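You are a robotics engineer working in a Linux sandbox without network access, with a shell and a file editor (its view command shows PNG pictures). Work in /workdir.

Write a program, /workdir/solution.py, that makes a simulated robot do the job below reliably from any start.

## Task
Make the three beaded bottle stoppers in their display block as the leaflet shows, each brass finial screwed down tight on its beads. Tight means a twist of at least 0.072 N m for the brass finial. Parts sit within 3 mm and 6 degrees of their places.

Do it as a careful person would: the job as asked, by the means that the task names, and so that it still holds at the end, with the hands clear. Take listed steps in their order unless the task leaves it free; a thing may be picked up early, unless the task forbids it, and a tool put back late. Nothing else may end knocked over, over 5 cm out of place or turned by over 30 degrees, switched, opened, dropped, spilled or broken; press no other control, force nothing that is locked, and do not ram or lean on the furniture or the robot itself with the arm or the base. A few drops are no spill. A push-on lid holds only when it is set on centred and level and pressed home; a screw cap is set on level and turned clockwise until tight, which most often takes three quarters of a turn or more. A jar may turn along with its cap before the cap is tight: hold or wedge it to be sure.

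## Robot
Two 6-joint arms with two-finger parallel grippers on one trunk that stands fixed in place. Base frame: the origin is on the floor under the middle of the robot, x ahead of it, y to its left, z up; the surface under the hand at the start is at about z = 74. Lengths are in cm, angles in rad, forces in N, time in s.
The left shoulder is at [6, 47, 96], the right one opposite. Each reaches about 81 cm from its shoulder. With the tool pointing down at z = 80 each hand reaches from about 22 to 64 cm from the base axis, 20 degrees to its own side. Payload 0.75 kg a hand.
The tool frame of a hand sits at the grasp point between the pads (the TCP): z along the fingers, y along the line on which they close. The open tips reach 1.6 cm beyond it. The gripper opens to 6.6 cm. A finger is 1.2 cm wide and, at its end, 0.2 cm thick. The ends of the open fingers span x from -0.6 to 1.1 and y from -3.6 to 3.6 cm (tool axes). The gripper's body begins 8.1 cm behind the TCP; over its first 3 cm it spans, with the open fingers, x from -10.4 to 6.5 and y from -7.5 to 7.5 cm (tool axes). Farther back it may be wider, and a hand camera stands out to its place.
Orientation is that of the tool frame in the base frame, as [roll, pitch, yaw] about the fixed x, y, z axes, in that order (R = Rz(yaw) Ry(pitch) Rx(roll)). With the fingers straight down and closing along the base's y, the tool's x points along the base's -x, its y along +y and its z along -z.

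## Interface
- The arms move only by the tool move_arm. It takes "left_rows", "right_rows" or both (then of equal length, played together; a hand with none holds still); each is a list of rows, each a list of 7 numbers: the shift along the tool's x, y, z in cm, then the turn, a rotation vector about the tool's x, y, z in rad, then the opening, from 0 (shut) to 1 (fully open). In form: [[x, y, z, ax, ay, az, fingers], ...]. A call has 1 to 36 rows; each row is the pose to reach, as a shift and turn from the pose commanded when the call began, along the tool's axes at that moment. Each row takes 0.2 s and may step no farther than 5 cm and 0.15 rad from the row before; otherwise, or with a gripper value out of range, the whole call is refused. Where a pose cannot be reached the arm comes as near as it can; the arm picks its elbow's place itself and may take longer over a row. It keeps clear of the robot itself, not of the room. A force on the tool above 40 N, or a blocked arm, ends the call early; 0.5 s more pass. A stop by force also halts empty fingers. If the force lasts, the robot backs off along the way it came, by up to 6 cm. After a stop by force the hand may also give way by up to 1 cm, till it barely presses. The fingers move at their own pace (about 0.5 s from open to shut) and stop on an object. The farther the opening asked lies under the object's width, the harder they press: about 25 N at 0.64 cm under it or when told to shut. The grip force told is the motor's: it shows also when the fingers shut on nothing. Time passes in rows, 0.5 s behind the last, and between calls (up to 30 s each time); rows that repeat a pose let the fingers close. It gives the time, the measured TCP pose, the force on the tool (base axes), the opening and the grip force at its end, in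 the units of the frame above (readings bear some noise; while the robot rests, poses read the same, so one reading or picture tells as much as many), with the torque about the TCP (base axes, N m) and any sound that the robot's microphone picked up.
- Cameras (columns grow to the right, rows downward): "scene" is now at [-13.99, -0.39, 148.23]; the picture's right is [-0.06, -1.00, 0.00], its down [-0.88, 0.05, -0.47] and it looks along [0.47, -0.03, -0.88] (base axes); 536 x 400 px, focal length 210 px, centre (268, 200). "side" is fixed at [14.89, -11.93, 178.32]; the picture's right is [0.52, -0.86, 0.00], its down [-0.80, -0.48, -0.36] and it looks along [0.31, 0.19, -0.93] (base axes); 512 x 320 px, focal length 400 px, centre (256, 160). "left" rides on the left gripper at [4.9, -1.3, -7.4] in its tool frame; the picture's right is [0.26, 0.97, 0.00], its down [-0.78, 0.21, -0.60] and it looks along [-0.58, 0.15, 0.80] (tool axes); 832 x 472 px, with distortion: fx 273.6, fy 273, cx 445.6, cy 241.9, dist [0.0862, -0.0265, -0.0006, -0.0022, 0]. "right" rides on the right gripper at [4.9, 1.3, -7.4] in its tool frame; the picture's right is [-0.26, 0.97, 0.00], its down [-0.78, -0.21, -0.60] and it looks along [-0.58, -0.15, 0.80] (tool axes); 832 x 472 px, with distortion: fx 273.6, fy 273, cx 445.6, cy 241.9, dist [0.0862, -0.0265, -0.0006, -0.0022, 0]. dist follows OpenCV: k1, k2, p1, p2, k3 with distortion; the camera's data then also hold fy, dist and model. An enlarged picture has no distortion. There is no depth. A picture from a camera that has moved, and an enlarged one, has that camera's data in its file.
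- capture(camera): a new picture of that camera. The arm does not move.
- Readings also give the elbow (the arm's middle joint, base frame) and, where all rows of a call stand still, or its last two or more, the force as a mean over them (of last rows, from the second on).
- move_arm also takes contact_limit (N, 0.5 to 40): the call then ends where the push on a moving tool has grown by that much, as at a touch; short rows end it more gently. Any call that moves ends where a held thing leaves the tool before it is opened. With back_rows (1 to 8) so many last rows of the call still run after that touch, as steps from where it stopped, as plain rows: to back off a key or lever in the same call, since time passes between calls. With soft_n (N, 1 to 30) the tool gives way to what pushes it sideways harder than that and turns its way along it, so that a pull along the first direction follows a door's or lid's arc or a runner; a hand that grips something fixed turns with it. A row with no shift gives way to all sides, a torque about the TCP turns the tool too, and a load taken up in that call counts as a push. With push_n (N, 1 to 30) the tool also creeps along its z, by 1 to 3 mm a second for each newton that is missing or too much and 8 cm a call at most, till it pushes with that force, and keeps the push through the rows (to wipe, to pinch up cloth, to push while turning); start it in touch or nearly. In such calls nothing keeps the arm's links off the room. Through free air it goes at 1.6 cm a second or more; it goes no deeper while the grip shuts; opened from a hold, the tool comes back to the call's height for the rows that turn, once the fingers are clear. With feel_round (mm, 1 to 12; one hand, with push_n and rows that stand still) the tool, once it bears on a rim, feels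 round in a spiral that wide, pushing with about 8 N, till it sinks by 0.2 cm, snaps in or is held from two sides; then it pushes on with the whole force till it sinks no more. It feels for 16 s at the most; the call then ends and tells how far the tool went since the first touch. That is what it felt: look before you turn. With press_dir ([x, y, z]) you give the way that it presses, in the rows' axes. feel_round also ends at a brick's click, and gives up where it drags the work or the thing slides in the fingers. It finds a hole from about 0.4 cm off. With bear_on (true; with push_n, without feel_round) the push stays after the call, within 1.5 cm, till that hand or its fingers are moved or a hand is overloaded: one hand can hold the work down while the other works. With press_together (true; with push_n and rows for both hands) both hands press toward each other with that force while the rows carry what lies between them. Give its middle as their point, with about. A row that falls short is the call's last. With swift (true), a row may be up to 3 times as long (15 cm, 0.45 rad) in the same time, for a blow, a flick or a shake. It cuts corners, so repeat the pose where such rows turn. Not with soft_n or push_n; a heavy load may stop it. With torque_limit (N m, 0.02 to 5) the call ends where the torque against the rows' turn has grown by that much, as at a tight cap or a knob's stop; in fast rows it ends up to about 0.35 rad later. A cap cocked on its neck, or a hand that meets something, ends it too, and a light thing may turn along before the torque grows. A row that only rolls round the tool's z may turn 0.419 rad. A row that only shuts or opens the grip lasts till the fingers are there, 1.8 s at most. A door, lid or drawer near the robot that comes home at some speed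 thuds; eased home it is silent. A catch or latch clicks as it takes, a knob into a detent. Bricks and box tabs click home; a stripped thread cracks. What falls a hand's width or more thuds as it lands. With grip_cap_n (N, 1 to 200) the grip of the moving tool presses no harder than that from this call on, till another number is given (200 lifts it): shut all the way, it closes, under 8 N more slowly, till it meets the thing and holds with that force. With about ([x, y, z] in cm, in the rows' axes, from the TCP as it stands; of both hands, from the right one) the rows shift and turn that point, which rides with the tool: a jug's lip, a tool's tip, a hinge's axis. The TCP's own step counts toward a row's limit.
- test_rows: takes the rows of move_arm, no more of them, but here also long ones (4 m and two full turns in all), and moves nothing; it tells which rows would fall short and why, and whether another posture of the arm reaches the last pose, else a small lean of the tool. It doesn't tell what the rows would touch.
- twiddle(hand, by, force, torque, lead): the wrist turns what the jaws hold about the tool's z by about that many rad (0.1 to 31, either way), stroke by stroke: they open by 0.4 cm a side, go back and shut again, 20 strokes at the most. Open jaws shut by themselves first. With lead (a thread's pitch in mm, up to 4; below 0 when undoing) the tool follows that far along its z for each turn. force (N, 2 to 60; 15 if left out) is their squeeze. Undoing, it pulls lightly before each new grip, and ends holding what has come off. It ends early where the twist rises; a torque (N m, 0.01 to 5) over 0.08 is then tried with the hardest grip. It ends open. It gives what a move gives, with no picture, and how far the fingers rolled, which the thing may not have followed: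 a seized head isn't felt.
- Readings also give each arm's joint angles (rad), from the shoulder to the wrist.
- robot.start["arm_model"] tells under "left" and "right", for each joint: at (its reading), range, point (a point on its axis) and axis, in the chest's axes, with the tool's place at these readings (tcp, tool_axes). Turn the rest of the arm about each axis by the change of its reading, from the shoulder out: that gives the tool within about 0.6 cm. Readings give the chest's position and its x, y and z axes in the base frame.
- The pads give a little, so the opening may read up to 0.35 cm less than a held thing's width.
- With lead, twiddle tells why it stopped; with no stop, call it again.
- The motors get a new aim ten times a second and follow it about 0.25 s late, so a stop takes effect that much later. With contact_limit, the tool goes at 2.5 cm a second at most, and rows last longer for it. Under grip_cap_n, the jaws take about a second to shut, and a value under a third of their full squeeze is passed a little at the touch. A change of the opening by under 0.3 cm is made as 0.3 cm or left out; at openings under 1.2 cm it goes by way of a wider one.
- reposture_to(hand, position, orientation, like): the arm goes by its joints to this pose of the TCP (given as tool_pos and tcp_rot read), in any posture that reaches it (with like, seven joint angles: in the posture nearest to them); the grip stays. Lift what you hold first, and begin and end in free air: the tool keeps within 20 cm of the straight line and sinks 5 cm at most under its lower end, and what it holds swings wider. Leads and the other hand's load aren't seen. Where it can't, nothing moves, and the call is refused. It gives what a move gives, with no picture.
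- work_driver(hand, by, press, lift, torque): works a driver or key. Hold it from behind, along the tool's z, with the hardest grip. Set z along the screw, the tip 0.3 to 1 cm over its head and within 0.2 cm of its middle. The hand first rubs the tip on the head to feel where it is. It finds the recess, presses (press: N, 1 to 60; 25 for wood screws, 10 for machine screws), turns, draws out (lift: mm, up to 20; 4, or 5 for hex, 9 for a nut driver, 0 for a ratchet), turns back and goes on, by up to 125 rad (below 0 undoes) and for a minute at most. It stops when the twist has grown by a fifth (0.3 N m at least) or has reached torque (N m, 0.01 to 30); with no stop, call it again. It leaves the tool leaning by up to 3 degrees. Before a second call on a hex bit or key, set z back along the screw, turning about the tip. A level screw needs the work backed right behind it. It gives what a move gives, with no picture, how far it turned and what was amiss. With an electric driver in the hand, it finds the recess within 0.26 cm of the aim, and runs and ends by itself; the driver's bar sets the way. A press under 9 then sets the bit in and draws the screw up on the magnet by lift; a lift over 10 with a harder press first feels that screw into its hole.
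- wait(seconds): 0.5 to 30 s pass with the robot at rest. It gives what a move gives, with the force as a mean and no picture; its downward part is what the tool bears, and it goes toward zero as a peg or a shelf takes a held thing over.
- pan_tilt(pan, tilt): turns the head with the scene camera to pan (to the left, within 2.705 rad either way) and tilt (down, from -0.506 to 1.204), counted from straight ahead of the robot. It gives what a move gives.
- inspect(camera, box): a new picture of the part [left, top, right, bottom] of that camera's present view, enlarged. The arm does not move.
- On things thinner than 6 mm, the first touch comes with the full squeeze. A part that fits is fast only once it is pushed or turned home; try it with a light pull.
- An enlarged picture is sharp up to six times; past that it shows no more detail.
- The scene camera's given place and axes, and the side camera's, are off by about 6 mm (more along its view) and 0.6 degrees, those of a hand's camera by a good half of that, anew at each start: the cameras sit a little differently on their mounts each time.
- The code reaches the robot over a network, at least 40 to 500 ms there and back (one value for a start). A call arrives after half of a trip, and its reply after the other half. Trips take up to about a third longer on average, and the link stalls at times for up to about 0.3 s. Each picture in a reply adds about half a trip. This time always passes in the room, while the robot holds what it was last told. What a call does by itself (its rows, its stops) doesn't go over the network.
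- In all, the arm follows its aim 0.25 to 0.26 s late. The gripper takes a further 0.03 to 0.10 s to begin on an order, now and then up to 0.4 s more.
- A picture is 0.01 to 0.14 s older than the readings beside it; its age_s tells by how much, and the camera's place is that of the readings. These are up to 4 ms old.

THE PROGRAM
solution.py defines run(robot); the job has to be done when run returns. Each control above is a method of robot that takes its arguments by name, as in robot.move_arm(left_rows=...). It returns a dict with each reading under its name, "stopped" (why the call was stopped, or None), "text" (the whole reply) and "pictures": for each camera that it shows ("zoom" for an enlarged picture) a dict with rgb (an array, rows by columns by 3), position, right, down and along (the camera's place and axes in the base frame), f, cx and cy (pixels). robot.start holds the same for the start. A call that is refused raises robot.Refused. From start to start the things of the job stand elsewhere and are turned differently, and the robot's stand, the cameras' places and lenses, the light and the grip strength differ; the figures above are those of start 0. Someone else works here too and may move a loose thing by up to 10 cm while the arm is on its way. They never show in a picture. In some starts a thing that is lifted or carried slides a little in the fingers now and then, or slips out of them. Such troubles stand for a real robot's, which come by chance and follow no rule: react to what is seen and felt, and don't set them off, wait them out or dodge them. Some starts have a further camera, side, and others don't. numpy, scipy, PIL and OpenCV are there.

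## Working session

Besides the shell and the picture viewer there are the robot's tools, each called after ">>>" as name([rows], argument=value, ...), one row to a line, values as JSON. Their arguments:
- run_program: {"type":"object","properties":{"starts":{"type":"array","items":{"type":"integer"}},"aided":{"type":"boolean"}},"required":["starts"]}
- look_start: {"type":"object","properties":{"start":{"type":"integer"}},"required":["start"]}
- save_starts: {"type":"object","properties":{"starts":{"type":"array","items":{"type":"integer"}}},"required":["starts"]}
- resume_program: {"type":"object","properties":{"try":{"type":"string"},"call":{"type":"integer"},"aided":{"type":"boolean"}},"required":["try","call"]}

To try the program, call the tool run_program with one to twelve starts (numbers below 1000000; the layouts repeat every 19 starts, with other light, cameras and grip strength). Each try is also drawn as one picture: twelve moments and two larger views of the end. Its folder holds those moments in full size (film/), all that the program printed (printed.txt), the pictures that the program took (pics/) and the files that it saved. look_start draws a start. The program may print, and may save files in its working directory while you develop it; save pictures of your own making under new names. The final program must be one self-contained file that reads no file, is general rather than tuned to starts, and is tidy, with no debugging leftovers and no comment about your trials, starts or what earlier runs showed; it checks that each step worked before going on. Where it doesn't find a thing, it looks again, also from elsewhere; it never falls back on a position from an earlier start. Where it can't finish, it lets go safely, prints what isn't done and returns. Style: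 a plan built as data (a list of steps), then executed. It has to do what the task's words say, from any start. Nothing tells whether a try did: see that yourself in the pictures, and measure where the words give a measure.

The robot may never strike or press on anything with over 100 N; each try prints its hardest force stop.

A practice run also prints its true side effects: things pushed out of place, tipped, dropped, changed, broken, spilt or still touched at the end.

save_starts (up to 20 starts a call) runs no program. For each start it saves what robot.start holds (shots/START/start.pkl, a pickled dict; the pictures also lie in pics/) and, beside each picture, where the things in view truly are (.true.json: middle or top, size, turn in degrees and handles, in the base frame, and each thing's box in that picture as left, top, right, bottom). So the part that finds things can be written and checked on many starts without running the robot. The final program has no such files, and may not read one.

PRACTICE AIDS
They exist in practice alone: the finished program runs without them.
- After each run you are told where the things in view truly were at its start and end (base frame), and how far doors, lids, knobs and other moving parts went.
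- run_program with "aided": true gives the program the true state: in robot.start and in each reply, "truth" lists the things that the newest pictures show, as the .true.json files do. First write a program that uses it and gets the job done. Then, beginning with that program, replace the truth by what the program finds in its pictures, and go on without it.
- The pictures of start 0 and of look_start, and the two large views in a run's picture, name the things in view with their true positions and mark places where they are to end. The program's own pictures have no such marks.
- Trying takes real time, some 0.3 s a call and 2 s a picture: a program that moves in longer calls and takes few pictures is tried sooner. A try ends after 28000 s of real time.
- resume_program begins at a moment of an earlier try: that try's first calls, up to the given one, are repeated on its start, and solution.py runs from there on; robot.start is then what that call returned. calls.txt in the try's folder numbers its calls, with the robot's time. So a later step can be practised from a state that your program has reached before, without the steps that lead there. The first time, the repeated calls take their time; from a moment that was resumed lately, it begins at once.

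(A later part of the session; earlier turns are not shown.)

```bash
cd /workdir/src; cat e_room.py
```

```text
# ---------------------------------------------------------------- collisions

def finger_balls():
    """Balls (x, y, z, radius) that fill the finger on the tool's +y side."""
    balls = []
    for z in (1.48, 1.1, 0.7, 0.2, -0.5, -1.4, -2.5, -3.8, -5.2, -6.8):
        share = min((1.6 - z) / 6.3, 1)
        radius = 0.1 + 1.35 * share
        balls += [(x, radius, z, radius)
                  for x in np.linspace(-0.3 - 2.9 * share + radius, 0.7 + 2.3 * share - radius, 4)]
    return np.array(balls)


FINGER_BALLS = finger_balls()
HAND_BALLS = np.array([(x, y, -9.0, 1.9) for x in (-1.2, 1.2) for y in np.linspace(-6.4, 6.4, 7)]
                      + [(x, y, z, 1.7) for x, z in ((5.2, -8.4), (3.4, -9.6)) for y in (-1.3, 1.3)]
                      + [(x, y, z, 2.5) for x, z in ((-4.5, -12.5), (-7.4, -12.0), (-9.7, -11.9)) for y in (-1.5, 1.5)]
                      + [(0, 0, z, 4.2) for z in (-13, -16.5, -20)])


class Obstacles:
    """Things as prisms with rounded sides, and the balls of an arm that stands by."""

    def __init__(self, things, balls):
        prisms = [(pose.place(body.middle), pose.R, body.half - [body.rounding, body.rounding, 0], body.rounding,
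                   shape.padding) for shape, pose in things for body in shape.bodies]
        prisms += [(ball[:3], np.eye(3), np.zeros(3), 0, ball[3] + 1.5) for ball in balls]
        self.middles, self.axes, self.halves, self.roundings, self.paddings = map(np.array, zip(*prisms))
        self.halves = np.maximum(self.halves, 0)

    def distances(self, points, which=slice(None)):
        over = abs((points - self.middles[which, None]) @ self.axes[which]) - self.halves[which, None]
        beside = (np.hypot(np.maximum(over[..., 0], 0), np.maximum(over[..., 1], 0))
                  + np.minimum(np.maximum(over[..., 0], over[..., 1]), 0) - self.roundings[which, None])
        return (np.hypot(np.maximum(beside, 0), np.maximum(over[..., 2], 0))
                + np.minimum(np.maximum(beside, over[..., 2]), 0) - self.paddings[which, None])

    def gaps(self, balls, enough=2.5):
        """The free room round each of these balls, up to enough."""
        anchors = balls[::12, :3]
        spans = norm(balls[:, None, :3] - anchors)
        near = self.distances(anchors).min(1) < np.max(spans.min(1) + balls[:, 3]) + enough
        return np.minimum(self.distances(balls[:, :3], near).min(0, initial=np.inf) - balls[:, 3], enough)


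# ---------------------------------------------------------------------- arms

class Arm:
    """An arm and its hand, driven in true joint angles."""

    STRIDE = np.array([3.0, 0.11, 0.16])

    def __init__(self, robot, hand, readings):
        self.robot, self.hand, self.readings = robot, hand, readings
        self.side = 1 if hand == "left" else -1
        self.kinematics = Kinematics(robot.start["arm_model"][hand], np.array(robot.start["chest position"]))
        self.lens = View(robot.start["pictures"][hand], hand)
        self.mount = self.told.inverse() @ self.lens.told
        self.aimed, self.target, self.width = self.told, self.joints, FULL_OPEN
        self.trim, self.load, self.shunned = np.zeros(6), None, []

    def reading(self, name):
        return self.readings[f"{self.hand}_{name}"]

    @property
    def told(self):
        return Pose(np.array(self.reading("tool_pos")), Rotation.from_euler("xyz", self.reading("tcp_rot")).as_matrix())

    @property
    def read_joints(self):
        """The joint readings, made finer by those of the tool."""
        rough = self.kinematics.joints_of(self.reading("joint angles"))
        fine = self.kinematics.solve(self.told, rough, -1.0)
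        return rough if fine is None or norm(fine - rough) > 0.2 else fine

    @property
    def joints(self):
        return self.read_joints + self.kinematics.bend(self.read_joints)

    @property
    def pose(self):
        return self.kinematics.tool(self.joints)

    @property
    def opening(self):
        return self.reading("opening")

    def call(self, name, **arguments):
        try:
            reply = getattr(self.robot, name)(**arguments)
        except self.robot.Refused as refusal:
            raise Trouble(f"{name} was refused: {refusal}") from None
        self.readings.update({key: value for key, value in reply.items() if key != "pictures"})
        return reply

    def balls(self, q, opening, load=None):
        """Balls that hold the arm at these joint angles, with a part (shape, pose in the hand) if given."""
        elbow, wrist, tool = self.kinematics.links(q)
        finger = FINGER_BALLS + [0, opening / 2, 0, 0]
        hand = [finger, finger * [1, -1, 1, 1], HAND_BALLS]
        if load:
            hand.append(np.c_[load[1].place(load[0].balls[:, :3]), load[0].balls[:, 3]])
        hand = np.concatenate(hand)
        links = np.r_[np.linspace(wrist, elbow, 7)[1:], np.linspace(elbow, self.kinematics.shoulder, 5)[1:]]
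        return np.r_[np.c_[tool.place(hand[:, :3]), hand[:, 3]], np.c_[links, np.full(len(links), 4.5)]]

    def solve(self, pose, near=None):
        q = self.kinematics.solve(pose, self.target if near is None else near, 0.0)
        if q is None:
            raise Trouble(f"the {self.hand} hand can't reach {pose.p.round(1)}")
        return q

    def sweep(self, start, end):
        """Joint angles along a straight line in the joints, a row apart."""
        dense = np.linspace(start, end, 25)
        tools = self.kinematics.tool(dense)
        turns = norm(np.diff(tools.R, axis=0).reshape(-1, 9)) / np.sqrt(2)
        steps = np.c_[norm(np.diff(tools.p, axis=0)), turns, abs(np.diff(dense, axis=0)).max(1)]
        rows = np.r_[0, np.cumsum((steps / self.STRIDE).max(1) + 1e-9)]
        marks = np.linspace(0, rows[-1], int(rows[-1]) + 2)[1:]
        return [start + (end - start) * share for share in np.interp(marks, rows, np.linspace(0, 1, 25))]

    def trace(self, poses):
        """Joint angles that follow these poses from the present target on."""
        path = [self.target]
        for pose in poses:
            q = self.solve(pose, path[-1])
            if abs(q - path[-1]).max() > 1.2:
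                raise Trouble(f"the {self.hand} wrist would flip")
            path.append(q)
        return path[1:]

    def follow(self, path, free=True):
        """Play joint angles as rows. In free air, what is left of the way teaches the trim."""
        last, aims = self.read_joints, []
        for q in path:
            q = self.kinematics.reading_for(q)
            aims.append(self.kinematics.tool(q + self.kinematics.lead(q, q - last) + self.trim))
            last = q
        self.play(aims + aims[-1:])
        self.target = path[-1]
        if free and abs(last - self.read_joints).max() < 0.1:
            self.trim = np.clip(self.trim + 0.35 * (last - self.read_joints), -0.04, 0.04)

    def play(self, aims):
        poses = [self.aimed]
        for pose in aims:
            gap = poses[-1].gap_to(pose)
            count = int(max(norm(gap[:3]) / 0.145, norm(gap[3:]) / 4.8)) + 1
            poses += [poses[-1].toward(pose, (n + 1) / count) for n in range(count)]
        for first in range(1, len(poses), 20):
            batch = poses[first:first + 20]
            rows = [np.r_[self.aimed.local(pose.p), spin_of(self.aimed.R.T @ pose.R), self.width / FULL_OPEN].tolist()
                    for pose in batch]
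            stopped = self.call("move_arm", **{f"{self.hand}_rows": rows}, **EXTRA)["stopped"]
            self.aimed = batch[-1]
            if stopped:
                self.aimed, self.target = self.told, self.joints
                raise Trouble(f"the {self.hand} arm stopped: {stopped}")

    def reposture(self, q):
        """Let the robot go to these joint angles by itself, which also sets its aim afresh."""
        reading = self.kinematics.reading_for(q)
        pose, like = self.kinematics.tool(reading), np.insert(reading * self.kinematics.signs, 2, 0)
        stopped = self.call("reposture_to", hand=self.hand, position=pose.p.tolist(), like=like.tolist(),
                            orientation=Rotation.from_matrix(pose.R).as_euler("xyz").tolist())["stopped"]
        self.aimed, self.target = (self.told, self.joints) if stopped else (pose, q)

    def line(self, *stations, pace=1.0, free=True):
        """Go straight through these poses, so many cm a row."""
        poses = [self.kinematics.tool(self.target)]
        for station in stations:
            gap = poses[-1].gap_to(station)
            count = int(max(norm(gap[:3]) / 0.1, norm(gap[3:]) / pace)) + 1
            poses += [poses[-1].toward(station, (n + 1) / count) for n in range(count)]
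        self.follow(self.trace(poses[1:]), free)

    def settle(self, pose, point=np.zeros(3), tries=3):
        """Go on until the readings put that point of the tool where the pose has it, or nearly."""
        for _ in range(tries):
            if norm((self.pose.place(point) - pose.place(point)) * [1, 1, 0.7]) < 0.11:
                return
            self.line(pose)
        if norm(self.pose.place(point) - pose.place(point)) > 0.7:
            self.shunned.append(self.target)
            raise Trouble(f"the {self.hand} hand does not get to its place")

    def grip(self, width):
        self.width = min(width, FULL_OPEN)
        self.play([self.aimed])

    def camera_at(self, q):
        reading = self.kinematics.reading_for(q)
        return self.kinematics.true_camera(reading, self.kinematics.tool(reading) @ self.mount)

    def look(self, points=None):
        """A picture from the hand's camera, enlarged to the given points."""
        if points is None:
            view = View(self.call("capture", camera=self.hand)["pictures"][self.hand], self.hand)
        else:
            self.lens.pose, size = self.camera_at(self.joints), self.lens.size
            pixels = self.lens.project(points)
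            half = size * np.clip(np.max(np.ptp(pixels, axis=0) / size), 1 / 6, 1) / 2
            middle = np.clip((pixels.min(0) + pixels.max(0)) / 2, half, size - half)
            box = np.rint(np.r_[middle - half, middle + half]).astype(int).tolist()
            view = View(self.call("inspect", camera=self.hand, box=box)["pictures"]["zoom"], self.hand)
        view.joints = self.read_joints
        view.pose = self.kinematics.true_camera(view.joints, view.told)
        view.fingers = fingers_of(view.pose.inverse() @ self.pose, self.opening)
        return view
EXTRA = {}  #DEV
```

```bash
cd /workdir/src; cat f_cell.py
```

```text
# ---------------------------------------------------------------- work place

TRAVEL_GAP = 2.0
PARKING = np.array([32, 41, 103])
EASY_JOINTS = np.array([0, 0, 1.4, 0, 1.5, 0])
TRUNK = Shape("trunk", [Body(corners_of((-20, 2), (-20, 20), (0, 160)), 999)], padding=0)
DECK = Shape("deck", [Body(corners_of((-20, 18.5), (-61, 61), (0, 82.6)), 999)], padding=1.3)
UNEXPLORED = Shape("unexplored", [Body(corners_of((0, 99), (-99, 99), (0, 83)), 999)])


@dataclass(eq=False)
class Part:
    shape: Shape
    colour: str
    pose: Pose = None
    hole: int = None
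    last_seen: np.ndarray = None

    def __str__(self):
        return f"{self.colour} {self.shape.name}"

    def lose(self):
        if self.pose is not None:
            self.last_seen, self.pose, self.hole = self.pose.p, None, None


class Cell:
    """Both arms and what is known of the table, with the ways between its things."""

    def __init__(self, robot, parts):
        readings = {key: value for key, value in robot.start.items() if key != "pictures"}
        self.arms = [Arm(robot, hand, readings) for hand in HANDS]
        self.parts, self.block, self.board, self.leaflet = parts, None, None, None
        self.fixtures = [(UNEXPLORED, Pose(np.zeros(3)))]
        self.table = Pose(np.array([60, 0, TABLE_HEIGHT]))

    def other(self, arm):
        return self.arms[arm is self.arms[0]]

    def ground(self, places):
        """Height of the surface at these places."""
        height = self.table.p[2]
        for shape, pose in ((BOARD, self.board), (BLOCK, self.block)):
            offsets = (np.asarray(places)[..., :2] - pose.p[:2]) @ pose.R[:2, :2]
            height = np.where(np.all(abs(offsets) < shape.bodies[0].half[:2] + 0.3, axis=-1), pose.p[2], height)
        return height

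    def things(self, without=()):
        known = [(TABLE, self.table), (BOARD, self.board), (BLOCK, self.block), (LEAFLET, self.leaflet)]
        known += [(part.shape, part.pose) for part in self.parts if part not in without]
        return [(shape, pose) for shape, pose in known if pose is not None] + self.fixtures

    def screens(self, without=()):
        """The things that can hide a part from a camera."""
        return [(shape, pose) for shape, pose in self.things(without) if shape not in (TABLE, BOARD, LEAFLET, REST)]

    def seat(self, shape, hole):
        return self.block.place(HOLES[hole] + shape.seat * UP)

    def stack(self, hole):
        """The parts in a hole, from the bottom up."""
        return sorted((part for part in self.parts if part.hole == hole), key=lambda part: part.shape.seat)

    def mouth(self, hole, shape):
        """Where a part meets its hole or its rod."""
        return self.block.place(HOLES[hole] + (shape is not STEM) * (STEM.seat + STEM.top) * UP)

    def laid(self, shape, pose):
        """How a part comes to rest that is let go just over the board."""
        return shape.standing(pose.p, rested(shape, pose, 0.45).R, self.board.p[2])

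    def obstacles(self, arm, without=(), parked=False, extra=()):
        """All that this arm must keep off, with the other arm where it is or where it parks."""
        other = self.other(arm)
        balls = other.balls(self.parking(other) if parked else other.target, FULL_OPEN)
        robot = [(shape, Pose(np.zeros(3))) for shape in (TRUNK, DECK)]
        return Obstacles(self.things(without) + robot + list(extra), balls[4::2])

    def station(self, arm, x, y, z, heading, lean):
        """Joint angles for a place that is given for the left hand, in cm and degrees."""
        pose = Pose(np.array([x, arm.side * y, z], float), aim(arm.side * heading * DEG, lean * DEG))
        return arm.solve(pose, EASY_JOINTS)

    def parking(self, arm):
        """Joint angles at which a hand waits out of the way, with the block in view in front of its fingers."""
        place = PARKING * [1, arm.side, 1]
        line = (self.table if self.block is None else self.block).p + 5 * UP - place
        return arm.solve(Pose(place, aim(heading_of(line), angle_between(line, -UP) - 10 * DEG)), EASY_JOINTS)

    def route(self, arm, goal, opening):
        """The shortest of some sweeps to the goal that stay clear, directly or over higher places.

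        Near an end that is in a tight place the gap may be small, but it should grow with the distance.
        """
        obstacles, kinematics = self.obstacles(arm), arm.kinematics

        def gap(q):
            return obstacles.gaps(arm.balls(q, opening, arm.load)).min()

        def exits(q):
            tool = kinematics.tool(q)
            shifts = [4 * UP, 8 * UP, 14 * UP, -2.5 * tool.axis, 5 * UP - 2.5 * tool.axis]
            ways = [kinematics.solve(tool.shifted(shift), q) for shift in shifts]
            ways += [q - [0, angle, 0, 0, 0, 0] for angle in (0.12, 0.25, 0.45)]
            return [q] + [way for way in ways if way is not None and abs(way - q).max() < 1]

        def clear(i, j, growth):
            if (i, j, growth) not in known:
                path = np.array([stops[i]] + arm.sweep(stops[i], stops[j]))
                known[i, j, growth] = all(
                    gap(q) >= min(TRAVEL_GAP, *(free - 0.1 + growth * norm(kinematics.tool(q).p - place) for place, free in ends))
                    for q in np.r_[path[1:], (path[1:] + path[:-1]) / 2])
            return known[i, j, growth]

        ends, known = [(kinematics.tool(q).p, gap(q)) for q in (arm.target, goal)], {}
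        outs, ins = exits(arm.target), exits(goal)
        stops = outs + ins + [self.parking(arm)]
        ways = [list(dict.fromkeys([0, i, *home, j, len(outs)])) for home in ([], [len(stops) - 1])
                for i in range(len(outs)) for j in range(len(outs), len(outs) + len(ins))]
        ways = sorted(([*zip(way, way[1:])] for way in ways), key=lambda legs: sum(norm(stops[i] - stops[j]) + 0.1 for i, j in legs))
        for growth, legs in itertools.product((0.15, 0.05, 0.0), ways):
            if all(clear(i, j, growth) for i, j in legs):
                return [q for i, j in legs for q in arm.sweep(stops[i], stops[j])]
        raise Trouble(f"no clear way for the {arm.hand} arm")

    def travel(self, arm, goal, width=None):
        """Go to the goal once the other arm is parked. The jaws take the given width on the way."""
        self.park(self.other(arm))
        self.go(arm, goal, arm.width if width is None else width)

    def go(self, arm, goal, width):
        path = self.route(arm, goal, max(arm.opening, width))
        arm.width = width
        arm.follow(path)
        if abs(arm.joints - goal).max() > 0.5:
            arm.target = arm.joints
            arm.shunned.append(goal)
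            arm.reposture(goal)

    def park(self, arm):
        home = self.parking(arm)
        if abs(arm.target - home).max() > 0.1:
            self.go(arm, home, FULL_OPEN)

    def draw_back(self):
        """Open the hands that are at work and draw them back along their fingers."""
        for arm in self.arms:
            if self.obstacles(arm).gaps(arm.balls(arm.joints, arm.opening)).min() < 1.0:
                arm.load = None
                arm.grip(max(arm.opening + 0.8, arm.width))
                arm.line(arm.pose.shifted(-3.0 * arm.pose.axis))
```

```bash
cd /workdir/src; sed -n 1,290p i_skills.py
```

```text
# ------------------------------------------------------------ looking around

# Places of the left hand (x, y, z, heading, lean), mirrored for the right one.
SURVEY = [(30, 36, 92, -15, -20), (32, 42, 96, -5, -25), (42, 54, 92, 20, -25), (48, 50, 94, 45, -25),
          (49, 48, 95, 30, 15), (44, 49, 97, -50, -25), (57, 28, 96, -95, 15), (53, 17, 96, -100, 15),
          (38, 26, 96, -75, 10), (46, 20, 92, -60, 40), (40, 10, 94, -50, 30), (42, 4, 97, -45, 20),
          (36, 0, 95, -20, 60), (44, 14, 99, -30, 50), (44, 26, 100, -15, 25), (28, 22, 90, 10, 25),
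          (34, 12, 102, 25, 5), (30, 4, 92, -10, 15), (26, 10, 96, -55, -10), (32, 18, 98, -20, 0)]


class Scout:
    """Finds the things with the hands' cameras, and again when they are not where they were."""

    def __init__(self, cell):
        self.cell = cell

    def stations(self, vary):
        """The survey's places as arms and joint angles, a little varied if so asked."""
        found = []
        for arm, place in itertools.product(self.cell.arms, SURVEY):
            with suppress(Trouble):
                found.append((arm, self.cell.station(arm, *(place + vary * np.random.uniform(-1, 1, 5) * [2, 3, 2, 10, 5]))))
        return found

    def tour(self, stations):
        """Pictures from those of the stations that are clear."""
        cell, views = self.cell, []
        for arm, goal in stations:
            if cell.obstacles(arm, parked=True).gaps(arm.balls(goal, FULL_OPEN)).min() > 1.5:
                with suppress(Trouble):
                    cell.travel(arm, goal, FULL_OPEN)
                    views.append(arm.look())
        if len(views) < 2:
            raise Trouble("the arms can't get about to look")
        return views

    def survey(self, vary):
        """Calibrate the arms and find everything. Gives the leaflet's beads for each hole."""
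        cell, views = self.cell, self.tour(self.stations(vary))
        points, _ = calibrate(views, {arm.hand: arm.kinematics for arm in cell.arms})
        for arm in cell.arms:
            arm.target = arm.joints
        block = find_block(views)
        board = find_board(views, block.p[2] + BLOCK.bottom)
        table = Pose(board.p + BOARD.bottom * UP)
        cell.leaflet = find_leaflet(views, points, block, table.p[2])
        cell.block, cell.board, cell.table, cell.fixtures = block, board, table, []
        find_parts(cell, views)
        cell.fixtures = [(REST, part.pose) for part in cell.parts if part.shape is STEM and part.pose is not None]
        return read_leaflet(views, cell.leaflet, cell.parts)

    def search(self, part):
        """Look for a part near the place where it was last seen, and then everywhere."""
        def distance(station):
            camera = station[0].camera_at(station[1])
            return norm(camera.p - part.last_seen) * (1.5 - unit(part.last_seen - camera.p) @ camera.axis)

        if part.last_seen is not None:
            stations = self.stations(False)
            limit = sorted(map(distance, stations))[6]
            find_parts(self.cell, self.tour([station for station in stations if distance(station) < limit]))
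        if part.pose is None:
            self.recount()
        if part.pose is None:
            raise Trouble(f"the {part} is nowhere to be seen")

    def recount(self):
        """Find the block, with what stands in it, and all loose parts anew."""
        cell, views = self.cell, self.tour(self.stations(True))
        block = find_block(views)
        for part in cell.parts:
            if part.hole is None:
                part.lose()
            else:
                part.pose = block @ cell.block.inverse() @ part.pose
        cell.block = block
        find_parts(cell, views)

    def examine(self, arm, part):
        """Take a close look at a loose part. If it turns out to be another one, the two swap places."""
        cell, place, span = self.cell, part.pose.p, part.shape.radius + 0.8
        view = arm.look(part.pose.place(corners_of((-2.2, 2.2), (-2.2, 2.2), (-span, span))))
        looker, ground = Looker([view], place, span, cell.screens([part])), cell.ground(place)
        if part.shape is STEM:
            sightings = [(*recognise(looker, STEM, [part.pose], 0.4, 1), part)]
        else:
            colours = colours_at([view], place) + [part.colour]
            rivals = [other for other in cell.parts if other.hole is None and other.colour in colours]
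            fits = {shape: recognise(looker, shape, [shape.standing(place, axes, ground) for axes in shape.attitudes], 0.3, 4)
                    for shape in {other.shape for other in rivals}}
            sightings = [(score - 2 * max(colour_misses([view], pose.p)[other.colour] - 0.02, 0) - 0.12 * (other is not part),
                          pose, other) for other in rivals for score, pose in [fits[other.shape]]]
        score, pose, seen = max(sightings, key=lambda sighting: sighting[0])
        if seen.shape is CUBE:
            pose = find_bore(view, pose, part.pose.axis)
        note("examine", part, [(round(f[0], 2), str(f[2])) for f in sightings], pose.p, pose.p - place, pose.axis)  #DEV
        shot(view, [(seen.shape, pose)], f"{part} {score:.2f}", cell.screens([part]))  #DEV
        if score < 0.37:
            part.lose()
            raise Trouble(f"the {part} is not where it was")
        part.pose, seen.pose = seen.pose, pose
        if seen is not part:
            raise Trouble(f"that is the {seen} and not the {part}")

    def look_at(self, arms, hole, top):
        """Pictures of what stands in a hole, up to that point."""
        ends = np.array([self.cell.block.place(HOLES[hole]), top])
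        return [arm.look((ends[:, None] + corners_of(*[(-1.8, 1.8)] * 3)).reshape(-1, 3)) for arm in arms]

    def compare(self, views, hole, shape, guess, modes, held=False):
        """Fit a part in the pictures, after laying each of them onto what stands in the hole already.

        Gives how far that base lies from its known place in the first picture, and the part's score and pose.
        """
        cell, stack = self.cell, [part for part in self.cell.stack(hole) if part.shape.seat < shape.seat]
        foot, mouth = cell.block.place(HOLES[hole]), cell.mouth(hole, shape)
        screens = [thing for thing in cell.screens(cell.stack(hole)) if stack or thing[0] is not BLOCK] + views[0].screens
        if stack:
            base = [(COLLAR, stack[0].pose), (ROD, stack[0].pose)] + [(part.shape, part.pose) for part in stack[1:]]
            pivot, play, radius = stack[0].pose.place(STEM.bottom * UP), spread([0.02, 0.02, 0.1], 0.2), 4.5
        else:
            base, pivot, play, radius = [(BLOCK, cell.block)], foot, spread([0, 0, 0.005], 0.2), 8
        fits = [Looker([view], (foot + mouth) / 2, radius, screens + [(shape, guess)]).fit(base, pivot, play) for view in views]
        if max(fit.score for fit in fits) < 0.25:
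            raise Astray(f"the {base[0][0].name} is not where it was")
        marks = [fit.motion.place(mouth) for fit in fits]
        note("   base", [(round(fit.score, 2), mark - mouth) for fit, mark in zip(fits, marks)])  #DEV
        for view, mark in zip(views, marks):
            view.pose = view.pose.shifted(marks[0] - mark)
        placed = [(body, fits[0].motion @ pose) for body, pose in base]
        guess = guess if held else fits[0].motion @ guess
        fit = Looker(views, guess.p, shape.radius + 0.8, screens + placed).fit([(shape, guess)], guess.p, modes)
        note("   part", round(fit.score, 2), guess.gap_to(fit.motion @ guess) * np.repeat([57.3, 1], 3))  #DEV
        for view, base_fit in zip(views, fits): shot(view, placed + [(shape, fit.motion @ guess)], f"{base_fit.score:.2f} {fit.score:.2f}", screens)  #DEV
        return fits[0].motion, fit.score, fit.motion @ guess

    def sees_seated(self, arms, part, hole, attitudes, least_score):
        """Whether the part rests on its seat in one of these attitudes. If not, it counts as lost."""
        shape, place = part.shape, self.cell.seat(part.shape, hole) + 0.35 * (part.shape is FINIAL) * UP
        views, sightings = self.look_at(arms, hole, place + shape.top * UP), []
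        part.lose()
        for guess in (Pose(place, axes) for axes in attitudes):
            offset, score, pose = self.compare(views, hole, shape, guess, spread([0.02, 0.02, 0.15], [0.1, 0.1, 0.2]))
            sightings.append((score, offset.inverse() @ pose))
        score, pose = max(sightings, key=lambda sighting: sighting[0])
        if score > least_score and abs(pose.p[2] - place[2]) < 0.45:
            part.pose, part.hole = Pose(np.r_[place[:2], pose.p[2]] if shape is FINIAL else place, about(2, heading_of(pose.R[:, 0]))), hole
            check("confirm", arms[0], part, hole, round(score, 2), pose.p - place)  #DEV
        else: note("not seated", part, score, pose.p - place)  #DEV
        return part.hole is not None

    def has_fallen_home(self, part, hole):
        """Whether a part that was lost over its hole has come to rest on its seat."""
        if part.last_seen is None or norm((part.last_seen - self.cell.seat(part.shape, hole))[:2]) > 2.5:
            return False
        for arm in self.cell.arms:
            self.cell.park(arm)
        return self.sees_seated(self.cell.arms, part, hole, leaning(0, 22, 90 if part.shape in (CUBE, STEM) else 1), 0.4)

    def read_turn(self, views, hole, most):
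        """How far the stem has turned clockwise since it was last seen, which is by that angle at most.

        The cube tells which face of the collar is which.
        """
        stem, cube = self.cell.stack(hole)[:2]
        looker, turns = Looker(views[:1], stem.pose.p, 3.0, self.cell.screens([stem, cube])), []
        for part, shape, period in ((stem, COLLAR, 60), (cube, CUBE, 90)):
            guesses = [Pose(part.pose.p, about(2, -turn * DEG) @ part.pose.R) for turn in range(0, period, 15)]
            fits = [(looker.fit([(shape, guess)], guess.p, spread([0, 0, 0.12], 0.15)), guess) for guess in guesses]
            fit, guess = max(fits, key=lambda found: found[0].score)
            turns.append(-heading_of((fit.motion @ guess).R[:, 0]) + heading_of(part.pose.R[:, 0]))
            part.pose = Pose(part.pose.p, (fit.motion @ guess).R)
            note("   turn", shape.name, round(fit.score, 2), round(wrap(turns[-1]) / DEG))  #DEV
        choices = wrap(turns[0] - 21 * DEG, 60 * DEG) + np.array([21, 81, 141]) * DEG
        return min(choices, key=lambda turn: abs(wrap(turn - turns[1], 90 * DEG)) + 0.04 * turn + (turn > most + 10 * DEG))


# ------------------------------------------------------------------ handling

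class Fitter:
    """Picks parts up, lays them down, and puts them into the holes and onto the rods."""

    def __init__(self, cell, scout):
        self.cell, self.scout, self.held, self.widths = cell, scout, None, {}

    def plan(self, part, hole, whim, begun=()):
        """The way to the hole or, failing that, to a free spot. A part with neither has to be found anew."""
        for goal in dict.fromkeys([hole, None]):
            way = Planner(self.cell, part, goal, whim).best(begun)[1]
            if way is not None:
                note("way", part, show(way))  #DEV
                return way
        part.lose()
        raise Trouble(f"there is no way to move the {part}")

    def carry(self, part, hole, whim):
        """Bring a part to its seat in a hole or, without one, to a free spot."""
        for _ in range(5):
            put = self.pick(part, hole, whim)
            if put.seats:
                return self.insert(part, hole, put)
            self.lay_down(part, put)
            if hole is None:
                return None
        raise Trouble(f"the {part} won't lie as it should")

    def pick(self, part, hole, whim):
        """Go to the part, look at it and lift it. Gives the reach with which to put it."""
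        way = self.plan(part, hole, whim)
        for _ in range(5):
            self.cell.travel(way[0].arm, way[0].joints[1], way[0].opening(part.shape))
            self.scout.examine(way[0].arm, part)
            way = self.plan(part, hole, whim)
            if way[0].is_near():
                break
        else:
            raise Trouble(f"no grip on the {part} holds up to a closer look")
        pick, arm = way[0], way[0].arm
        arm.width = pick.opening(part.shape)
        arm.line(pick.tool.shifted(-2.5 * pick.tool.axis), pick.tool)
        arm.settle(pick.tool)
        arm.grip(0)
        note("gripped", part, arm.opening, arm.pose.local(part.pose.p), pick.grip.p)  #DEV
        part.lose()
        self.held, arm.load = (part, pick), (part.shape, pick.grip)
        self.check_grip(arm, part)
        arm.line(pick.tool.raised(pick.lift))
        self.check_grip(arm, part)
        self.widths[part.shape] = arm.opening
        return way[1]

    def check_grip(self, arm, part):
        if not 0.72 * part.shape.width < arm.opening < part.shape.width + 0.3:
            raise Trouble(f"the {part} is not in the {arm.hand} hand")

    def let_go(self, arm, part, pose, opening):
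        arm.grip(opening)
        part.pose, self.held, arm.load = pose, None, None
        tool = arm.kinematics.tool(arm.target)
        arm.line(tool.shifted(-STAND_OFF * tool.axis))

    def lay_down(self, part, put):
        arm = put.arm
        self.cell.travel(arm, put.joints[2])
        arm.line(put.tool.raised(0.6))
        arm.line(put.tool, pace=0.3, free=False)
        self.check_grip(arm, part)
        self.let_go(arm, part, self.cell.laid(part.shape, put.part), put.opening(part.shape))

    def empty_hand(self):
        """Lay down what is still held after a trouble, or note where it was lost."""
        if self.held is None:
            return
        (part, pick), arm = self.held, self.held[1].arm
        arm.grip(0)
        place = (arm.pose @ arm.load[1]).p
        if arm.opening < 0.8:
            part.last_seen, self.held, arm.load = place, None, None
            return
        over_block = self.cell.ground(place) > self.cell.board.p[2] + 1
        clear = self.cell.mouth(1, part.shape)[2] + HOVER - part.shape.bottom if over_block else self.cell.board.p[2] + LIFT
        arm.line(arm.pose.raised(max(clear - place[2], 0)))
        self.lay_down(part, self.plan(part, None, 0.3, [pick])[1])

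    def holding_at(self, arm, point):
        """The tool pose that holds its part upright, with the part's bottom at that point."""
        shape, grip = arm.load
        axes = (arm.pose @ grip).R
        return Pose(point - shape.bottom * UP, swing(axes[:, 2], UP) @ axes) @ grip.inverse()

    def sight(self, arm, part, hole):
        """See how the part lies in the hand, where it may have slid. Gives the hole's mouth or the rod's tip."""
        shape, held, sightings = part.shape, arm.pose @ arm.load[1], []
        views = self.scout.look_at([arm, self.cell.other(arm)], hole, held.place(shape.top * UP))
        for doubt in (1, 3):
            play = doubt * spread([0.03, 0.07, 0.03], [0.2, 0.12, 0.2], arm.pose.R)
            sightings.append(self.scout.compare(views, hole, shape, held, play, held=True))
            if sightings[0][1] > 0.5:
                break
        offset, score, pose = sightings[-1] if sightings[-1][1] > sightings[0][1] + 0.08 else sightings[0]
        if score < 0.25:
            raise Trouble(f"the {part} does not lie in the hand as it should")
        arm.load = shape, arm.pose.inverse() @ pose
        return offset.place(self.cell.mouth(hole, shape))

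    def line_up(self, arm, part, hole):
        """Hover until the pictures show the part upright over its mouth, which is given."""
        for _ in range(5):
```

```bash
cd /workdir/src; sed -n 290,545p i_skills.py
```

```text
        for _ in range(5):
            self.check_grip(arm, part)
            mouth = self.sight(arm, part, hole)
            goal = self.holding_at(arm, mouth + HOVER * UP)
            gap = arm.pose.gap_to(goal)
            if norm(gap[:3]) < 0.12 and norm(gap[3:5]) < 0.9:
                return mouth
            arm.line(goal)
        raise Trouble(f"the {part} won't come into line")

    def insert(self, part, hole, put):
        """Lower the part into the hole or onto the rod. Where it misses, lift it and aim again."""
        cell, arm, shape = self.cell, put.arm, part.shape
        by_corners = shape is STEM and arm.opening < 2.72
        arm.load = shape, put.grip @ Pose(np.zeros(3), about(2, by_corners * np.pi / 6))
        cell.travel(arm, put.joints[2])
        for attempt in range(5):
            mouth = self.line_up(arm, part, hole) + 0.12 * (attempt > 1) * level(2.1 * attempt)
            above = self.holding_at(arm, mouth + 0.35 * UP)
            arm.line(above, pace=0.5)
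            arm.settle(above, arm.load[1].place(shape.bottom * UP))
            check("above", arm, part, hole, arm.pose.gap_to(above)[3:])  #DEV
            if self.start_thread(arm, part, hole, mouth) if shape is FINIAL else self.slide_on(arm, part, hole, mouth):
                axes = rested(shape, arm.pose @ arm.load[1], 0.5).R
                self.let_go(arm, part, Pose(cell.seat(shape, hole), axes), put.opening(shape))
                if not self.scout.sees_seated([arm, cell.other(arm)], part, hole, [axes], 0.25):
                    raise Trouble(f"the {part} is not on its seat")
                return
            arm.line(self.holding_at(arm, mouth + HOVER * UP))
        raise Trouble(f"the {part} won't go down")

    def lower(self, arm, point, pace):
        """Whether the held part's bottom got down to that point."""
        goal = self.holding_at(arm, point)
        arm.line(goal, pace=pace, free=False)
        note("   lowered", arm.pose.p - goal.p, arm.reading("force"))  #DEV
        return arm.pose.p[2] < goal.p[2] + 0.4

    def miss(self, arm, part, hole):
        """How far the held part's bottom is seen from the mouth."""
        mouth = self.sight(arm, part, hole)
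        check("miss", arm, part, hole, (arm.pose @ arm.load[1]).place(part.shape.bottom * UP) - mouth)  #DEV
        return (arm.pose @ arm.load[1]).place(part.shape.bottom * UP) - mouth

    def slide_on(self, arm, part, hole, mouth):
        """Whether the part found its hole or rod, and went down to where it is let go."""
        shape = part.shape
        if not self.lower(arm, mouth - 0.9 * UP, 0.4):
            return False
        miss = self.miss(arm, part, hole)
        depth = (self.cell.mouth(hole, shape) - self.cell.seat(shape, hole))[2] - shape.bottom - release_of(shape)
        return norm(miss[:2]) < 0.6 and miss[2] < -0.3 and self.lower(arm, mouth - depth * UP, 0.8)

    def start_thread(self, arm, part, hole, mouth):
        """Set the finial on the rod and give it a first turn. From here on, lifting it could pull the stem out."""
        part.last_seen, self.held = mouth, None
        for _ in range(3):
            self.lower(arm, mouth - 0.4 * UP, 0.25)
            miss = self.miss(arm, part, hole) * [1, 1, 0]
            if norm(miss) < 0.2:
                break
            mouth = (arm.pose @ arm.load[1]).place(FINIAL.bottom * UP) * [1, 1, 0] - miss + mouth * UP
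            arm.line(self.holding_at(arm, mouth + 0.35 * UP), pace=0.4, free=False)
        else:
            self.lower(arm, mouth - 0.4 * UP, 0.25)
        turning = Swing(self.cell, arm, arm.kinematics.tool(arm.target), (arm.pose @ arm.load[1]).p, hole)
        turning.go(turning.span()[1], Wedge())
        check("turned", arm, part, hole, turning.angle / DEG)  #DEV
        return True


# ------------------------------------------------------------------ screwing

TURN = 2 * np.pi
PIVOT_DEPTH = 9.0
FACET = 45 * DEG
STROKES = np.array([30, 37.5, 45, 82.5, 90, 97.5, 105]) * DEG
STALLS = 3


@dataclass(frozen=True)
class Wedge:
    """How the hand jams a stem in its hole: it tilts and shifts along the line of the jaws and pushes along the fingers.

    A wedge with a shift is a hard one. It keeps its direction while the hand swings, a light one goes round with the hand.
    """
    tilt: float = 0.0
    push: float = 0.0
    shift: float = 0.0


# The hard wedges hold a stem against more than the twist that counts as tight. They change sides, so the block stays put.
LIGHT_WEDGES = [Wedge(0, 0.15), Wedge(5 * DEG, 0.3)]
HARD_WEDGES = [Wedge(side * 5.5 * DEG, 0.5, side * shift) for shift in (1.1, 1.4) for side in (1, -1)]


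class Swing:
    """A leaning hand that goes round the upright axis of a stopper."""

    STEP = 7.5 * DEG

    def __init__(self, cell, arm, tool, centre, hole):
        self.arm, self.tool, self.centre, self.angle = arm, tool, centre, 0.0
        self.obstacles, self.spans = cell.obstacles(arm, cell.stack(hole), parked=True), {}

    def pose(self, angle, wedge=Wedge(), bearing=None):
        """The tool at that angle, with the wedge directed as it would be at the bearing."""
        bearing = angle if bearing is None else bearing
        across = self.arm.side * self.tool.R[:, 1]
        jam = moved(self.centre - PIVOT_DEPTH * UP,
                    np.r_[wedge.tilt * np.cross(UP, across), wedge.push * self.tool.axis + wedge.shift * across])
        after, before = (moved(self.centre, np.r_[turn * UP, 0, 0, 0]) for turn in (bearing, angle - bearing))
        return after @ jam @ before @ self.tool

    def limit(self, way, wedge):
        """How far the hand can go that way."""
        kinematics, last, reached = self.arm.kinematics, None, 0.0
        for angle in np.arange(11) * self.STEP:
            pose = self.pose(way * angle, wedge)
            q = kinematics.solve(pose, EASY_JOINTS if last is None else last)
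            if (q is None or kinematics.spare(pose) < 0.8 or (last is not None and abs(q - last).max() > 0.5)
                    or room_for(self.obstacles, self.arm, q, FINIAL.width + JAW_PLAY) < 0.5):
                break
            last, reached = q, angle
        return reached

    def span(self, wedge=Wedge()):
        """The first and, clockwise from there, the last angle that the hand reaches with and without the wedge."""
        if wedge not in self.spans:
            self.spans[wedge] = np.array([self.limit(1, wedge), self.limit(-1, wedge)])
        return np.minimum(self.spans[wedge], abs(self.span()) if wedge != Wedge() else np.inf) * [1, -1]

    def longest(self, wedge):
        """The longest stroke with that wedge. Strokes by whole facets of the knurl keep the jaws on its flats."""
        return max(STROKES[STROKES < np.ptp(self.span(wedge)) + 0.01], default=0.0)

    def go(self, angle, wedge=None):
        """Swing to that angle, either in free air or with the finial in the jaws and a wedge on the way."""
        angles = np.linspace(self.angle, angle, int(abs(angle - self.angle) / self.STEP + 0.99) + 1)
        if wedge is None:
            poses = [self.pose(on) for on in angles[len(angles) > 1:]]
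        else:
            bearing, pause = (angles.mean(), 4) if wedge.shift else (None, 1)
            poses = [self.pose(on, wedge, bearing) for on in np.r_[pause * [self.angle], angles, pause * [angle]]]
            poses.append(self.pose(angle))
        self.angle = angle
        self.arm.follow(self.arm.trace(poses), wedge is None)


class Turner:
    """Screws a finial down in strokes, since the arms can't reach it from straight above."""

    def __init__(self, cell, scout, widths):
        self.cell, self.scout, self.widths, self.swing, self.hole = cell, scout, widths, None, None

    def come_to(self, hole):
        """Bring the open hand with the widest swing to the finial."""
        cell, pose, swings = self.cell, self.cell.stack(hole)[-1].pose, []
        for arm, lean, aside in itertools.product(cell.arms, np.array([30, 40, 50]) * DEG, (0, -30 * DEG, 30 * DEG)):
            tool = hand_at(FINIAL, pose, aim(heading_of(pose.p - arm.kinematics.shoulder) + aside, lean))
            swing = Swing(cell, arm, tool, pose.p, hole)
            light, hard = swing.longest(LIGHT_WEDGES[-1]), [min(swing.longest(wedge), FACET) for wedge in HARD_WEDGES[2:]]
            if light and any(hard):
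                swings.append((light * (2 - lean) + sum(hard) + all(hard) - 0.1 * abs(aside), swing))
        if not swings:
            raise Trouble("no hand can turn the finial")
        swing = max(swings, key=lambda found: found[0])[1]
        note("swings", [(s.arm.hand[0], [round(s.longest(w) / DEG) for w in LIGHT_WEDGES[1:] + HARD_WEDGES[2:]]) for _, s in swings], swing.arm.hand, swing.tool.axis)  #DEV
        self.swing, self.hole, tool = swing, hole, swing.tool
        cell.travel(swing.arm, swing.arm.solve(tool.shifted(-STAND_OFF * tool.axis), EASY_JOINTS), FINIAL.width + JAW_PLAY)
        self.watch([swing.arm, cell.other(swing.arm)])
        swing.go(0.0)

    def watch(self, arms, turned=0.0):
        """Aim the swing at the finial. Gives the gap under it, and how far the stem has followed a turn of the hand."""
        swing, hole, finial = self.swing, self.hole, self.cell.stack(self.hole)[-1]
        views = self.scout.look_at(arms, hole, finial.pose.p)
        followed = self.scout.read_turn(views, hole, turned)
        offset, score, seen = self.scout.compare(views, hole, FINIAL, finial.pose, spread(0, [0.1, 0.1, 0.08]))
        if score < 0.25:
            finial.lose()
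            raise Trouble("the finial is not on its rod")
        change = np.clip(offset.local(seen.p) - finial.pose.p, -0.25, 0.25)
        finial.pose = finial.pose.raised(0.4 * change[2])
        centre, gap = offset.place(finial.pose.p + change * [1, 1, 0]), (finial.pose.p - self.cell.seat(FINIAL, hole))[2]
        swing.tool, swing.centre = swing.tool.shifted(centre - swing.centre), centre
        check("watch", swing.arm, finial, hole, "gap %.2f followed %.0f" % (gap, followed / DEG), centre - self.cell.seat(FINIAL, hole))  #DEV
        note("     change", change, round(score, 2))  #DEV
        return gap, followed

    def take_hold(self):
        """Shut the jaws on the finial's knurl. The opening tells if they are on the barrel below or on the dome."""
        swing, arm = self.swing, self.swing.arm
        for _ in range(4):
            arm.settle(swing.pose(swing.angle))
            arm.grip(0)
            excess = arm.opening - self.widths[FINIAL]
            note("   hold", arm.opening, round(excess, 2))  #DEV
            if abs(excess) < 0.1:
                return
            arm.grip(FINIAL.width + JAW_PLAY)
            swing.tool = swing.tool.raised(0.15 * np.sign(excess))
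        raise Trouble("the jaws find no hold on the finial")

    def stroke(self, angle, wedge):
        """Turn the finial clockwise by that angle, swing back with open jaws, and watch what came of it."""
        swing, arm = self.swing, self.swing.arm
        start = (swing.span(wedge).sum() + angle) / 2
        if abs(start - swing.angle) > 0.01:
            swing.go(start)
            self.watch([arm])
        self.take_hold()
        swing.go(start - angle, wedge)
        check("half", arm, self.cell.stack(self.hole)[-1], self.hole, arm.opening)  #DEV
        arm.grip(FINIAL.width + JAW_PLAY)
        swing.go(start)
        return self.watch([arm], angle)

    def screw_down(self):
        """Turn the finial down onto the beads, and on until the hard wedges no longer hold the stem or the jaws slip."""
        swing, gap, stalls, spare = self.swing, release_of(FINIAL), 0, 4 * TURN
        light = [wedge for wedge in LIGHT_WEDGES if swing.longest(wedge)]
        hard = itertools.cycle([wedge for wedge in HARD_WEDGES if swing.longest(wedge)])
        for _ in range(int(9 * TURN / swing.longest(light[-1])) + 30):
            wedge = light[0] if light else next(hard)
            angle = min(swing.longest(wedge), FACET if wedge.shift and gap < 0.25 else np.inf)
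            gap, followed = self.stroke(angle, wedge)
            spare -= (angle - followed) * (gap < 0.2)
            if followed > 13 * DEG and light:
                light.pop(0)
            elif followed > 13 * DEG:
                stalls += 1
                spare = min(spare, (STALLS - stalls) * TURN / 3)
            note("  stroke", round(angle / DEG), "stage", (LIGHT_WEDGES + HARD_WEDGES).index(wedge), "followed", round(followed / DEG), "spare", round(spare / DEG))  #DEV
            if spare <= 0:
                break
        if spare > 0 or gap > 0.3:
            raise Trouble("the finial does not come down on the beads")

    def face_front(self):
        """Turn the whole stopper until it shows the faces that the leaflet shows."""
        swing, (stem, cube) = self.swing, self.cell.stack(self.hole)[:2]
        for _ in range(8):
            self.watch([swing.arm, self.cell.other(swing.arm)])
            collar_turn, cube_turn = (heading_of(self.cell.block.R.T @ part.pose.R[:, 0]) for part in (stem, cube))
            angles = (cube_turn + 14 * DEG) % (TURN / 4) - 14 * DEG + np.array([0, TURN / 4])
            angle = min(angles, key=lambda turn: abs(wrap(collar_turn - turn - TURN / 12, TURN / 6)) + 0.05 * turn)
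            note("  front", round(collar_turn / DEG), round(cube_turn / DEG), round(angle / DEG))  #DEV
            if abs(angle) < 3.5 * DEG:
                return
            self.stroke(min(angle, np.ptp(swing.span())), Wedge())

    def leave(self):
        self.swing.go(0.0)
        tool = self.swing.tool
        self.swing.arm.line(tool.shifted(-STAND_OFF * tool.axis))
```

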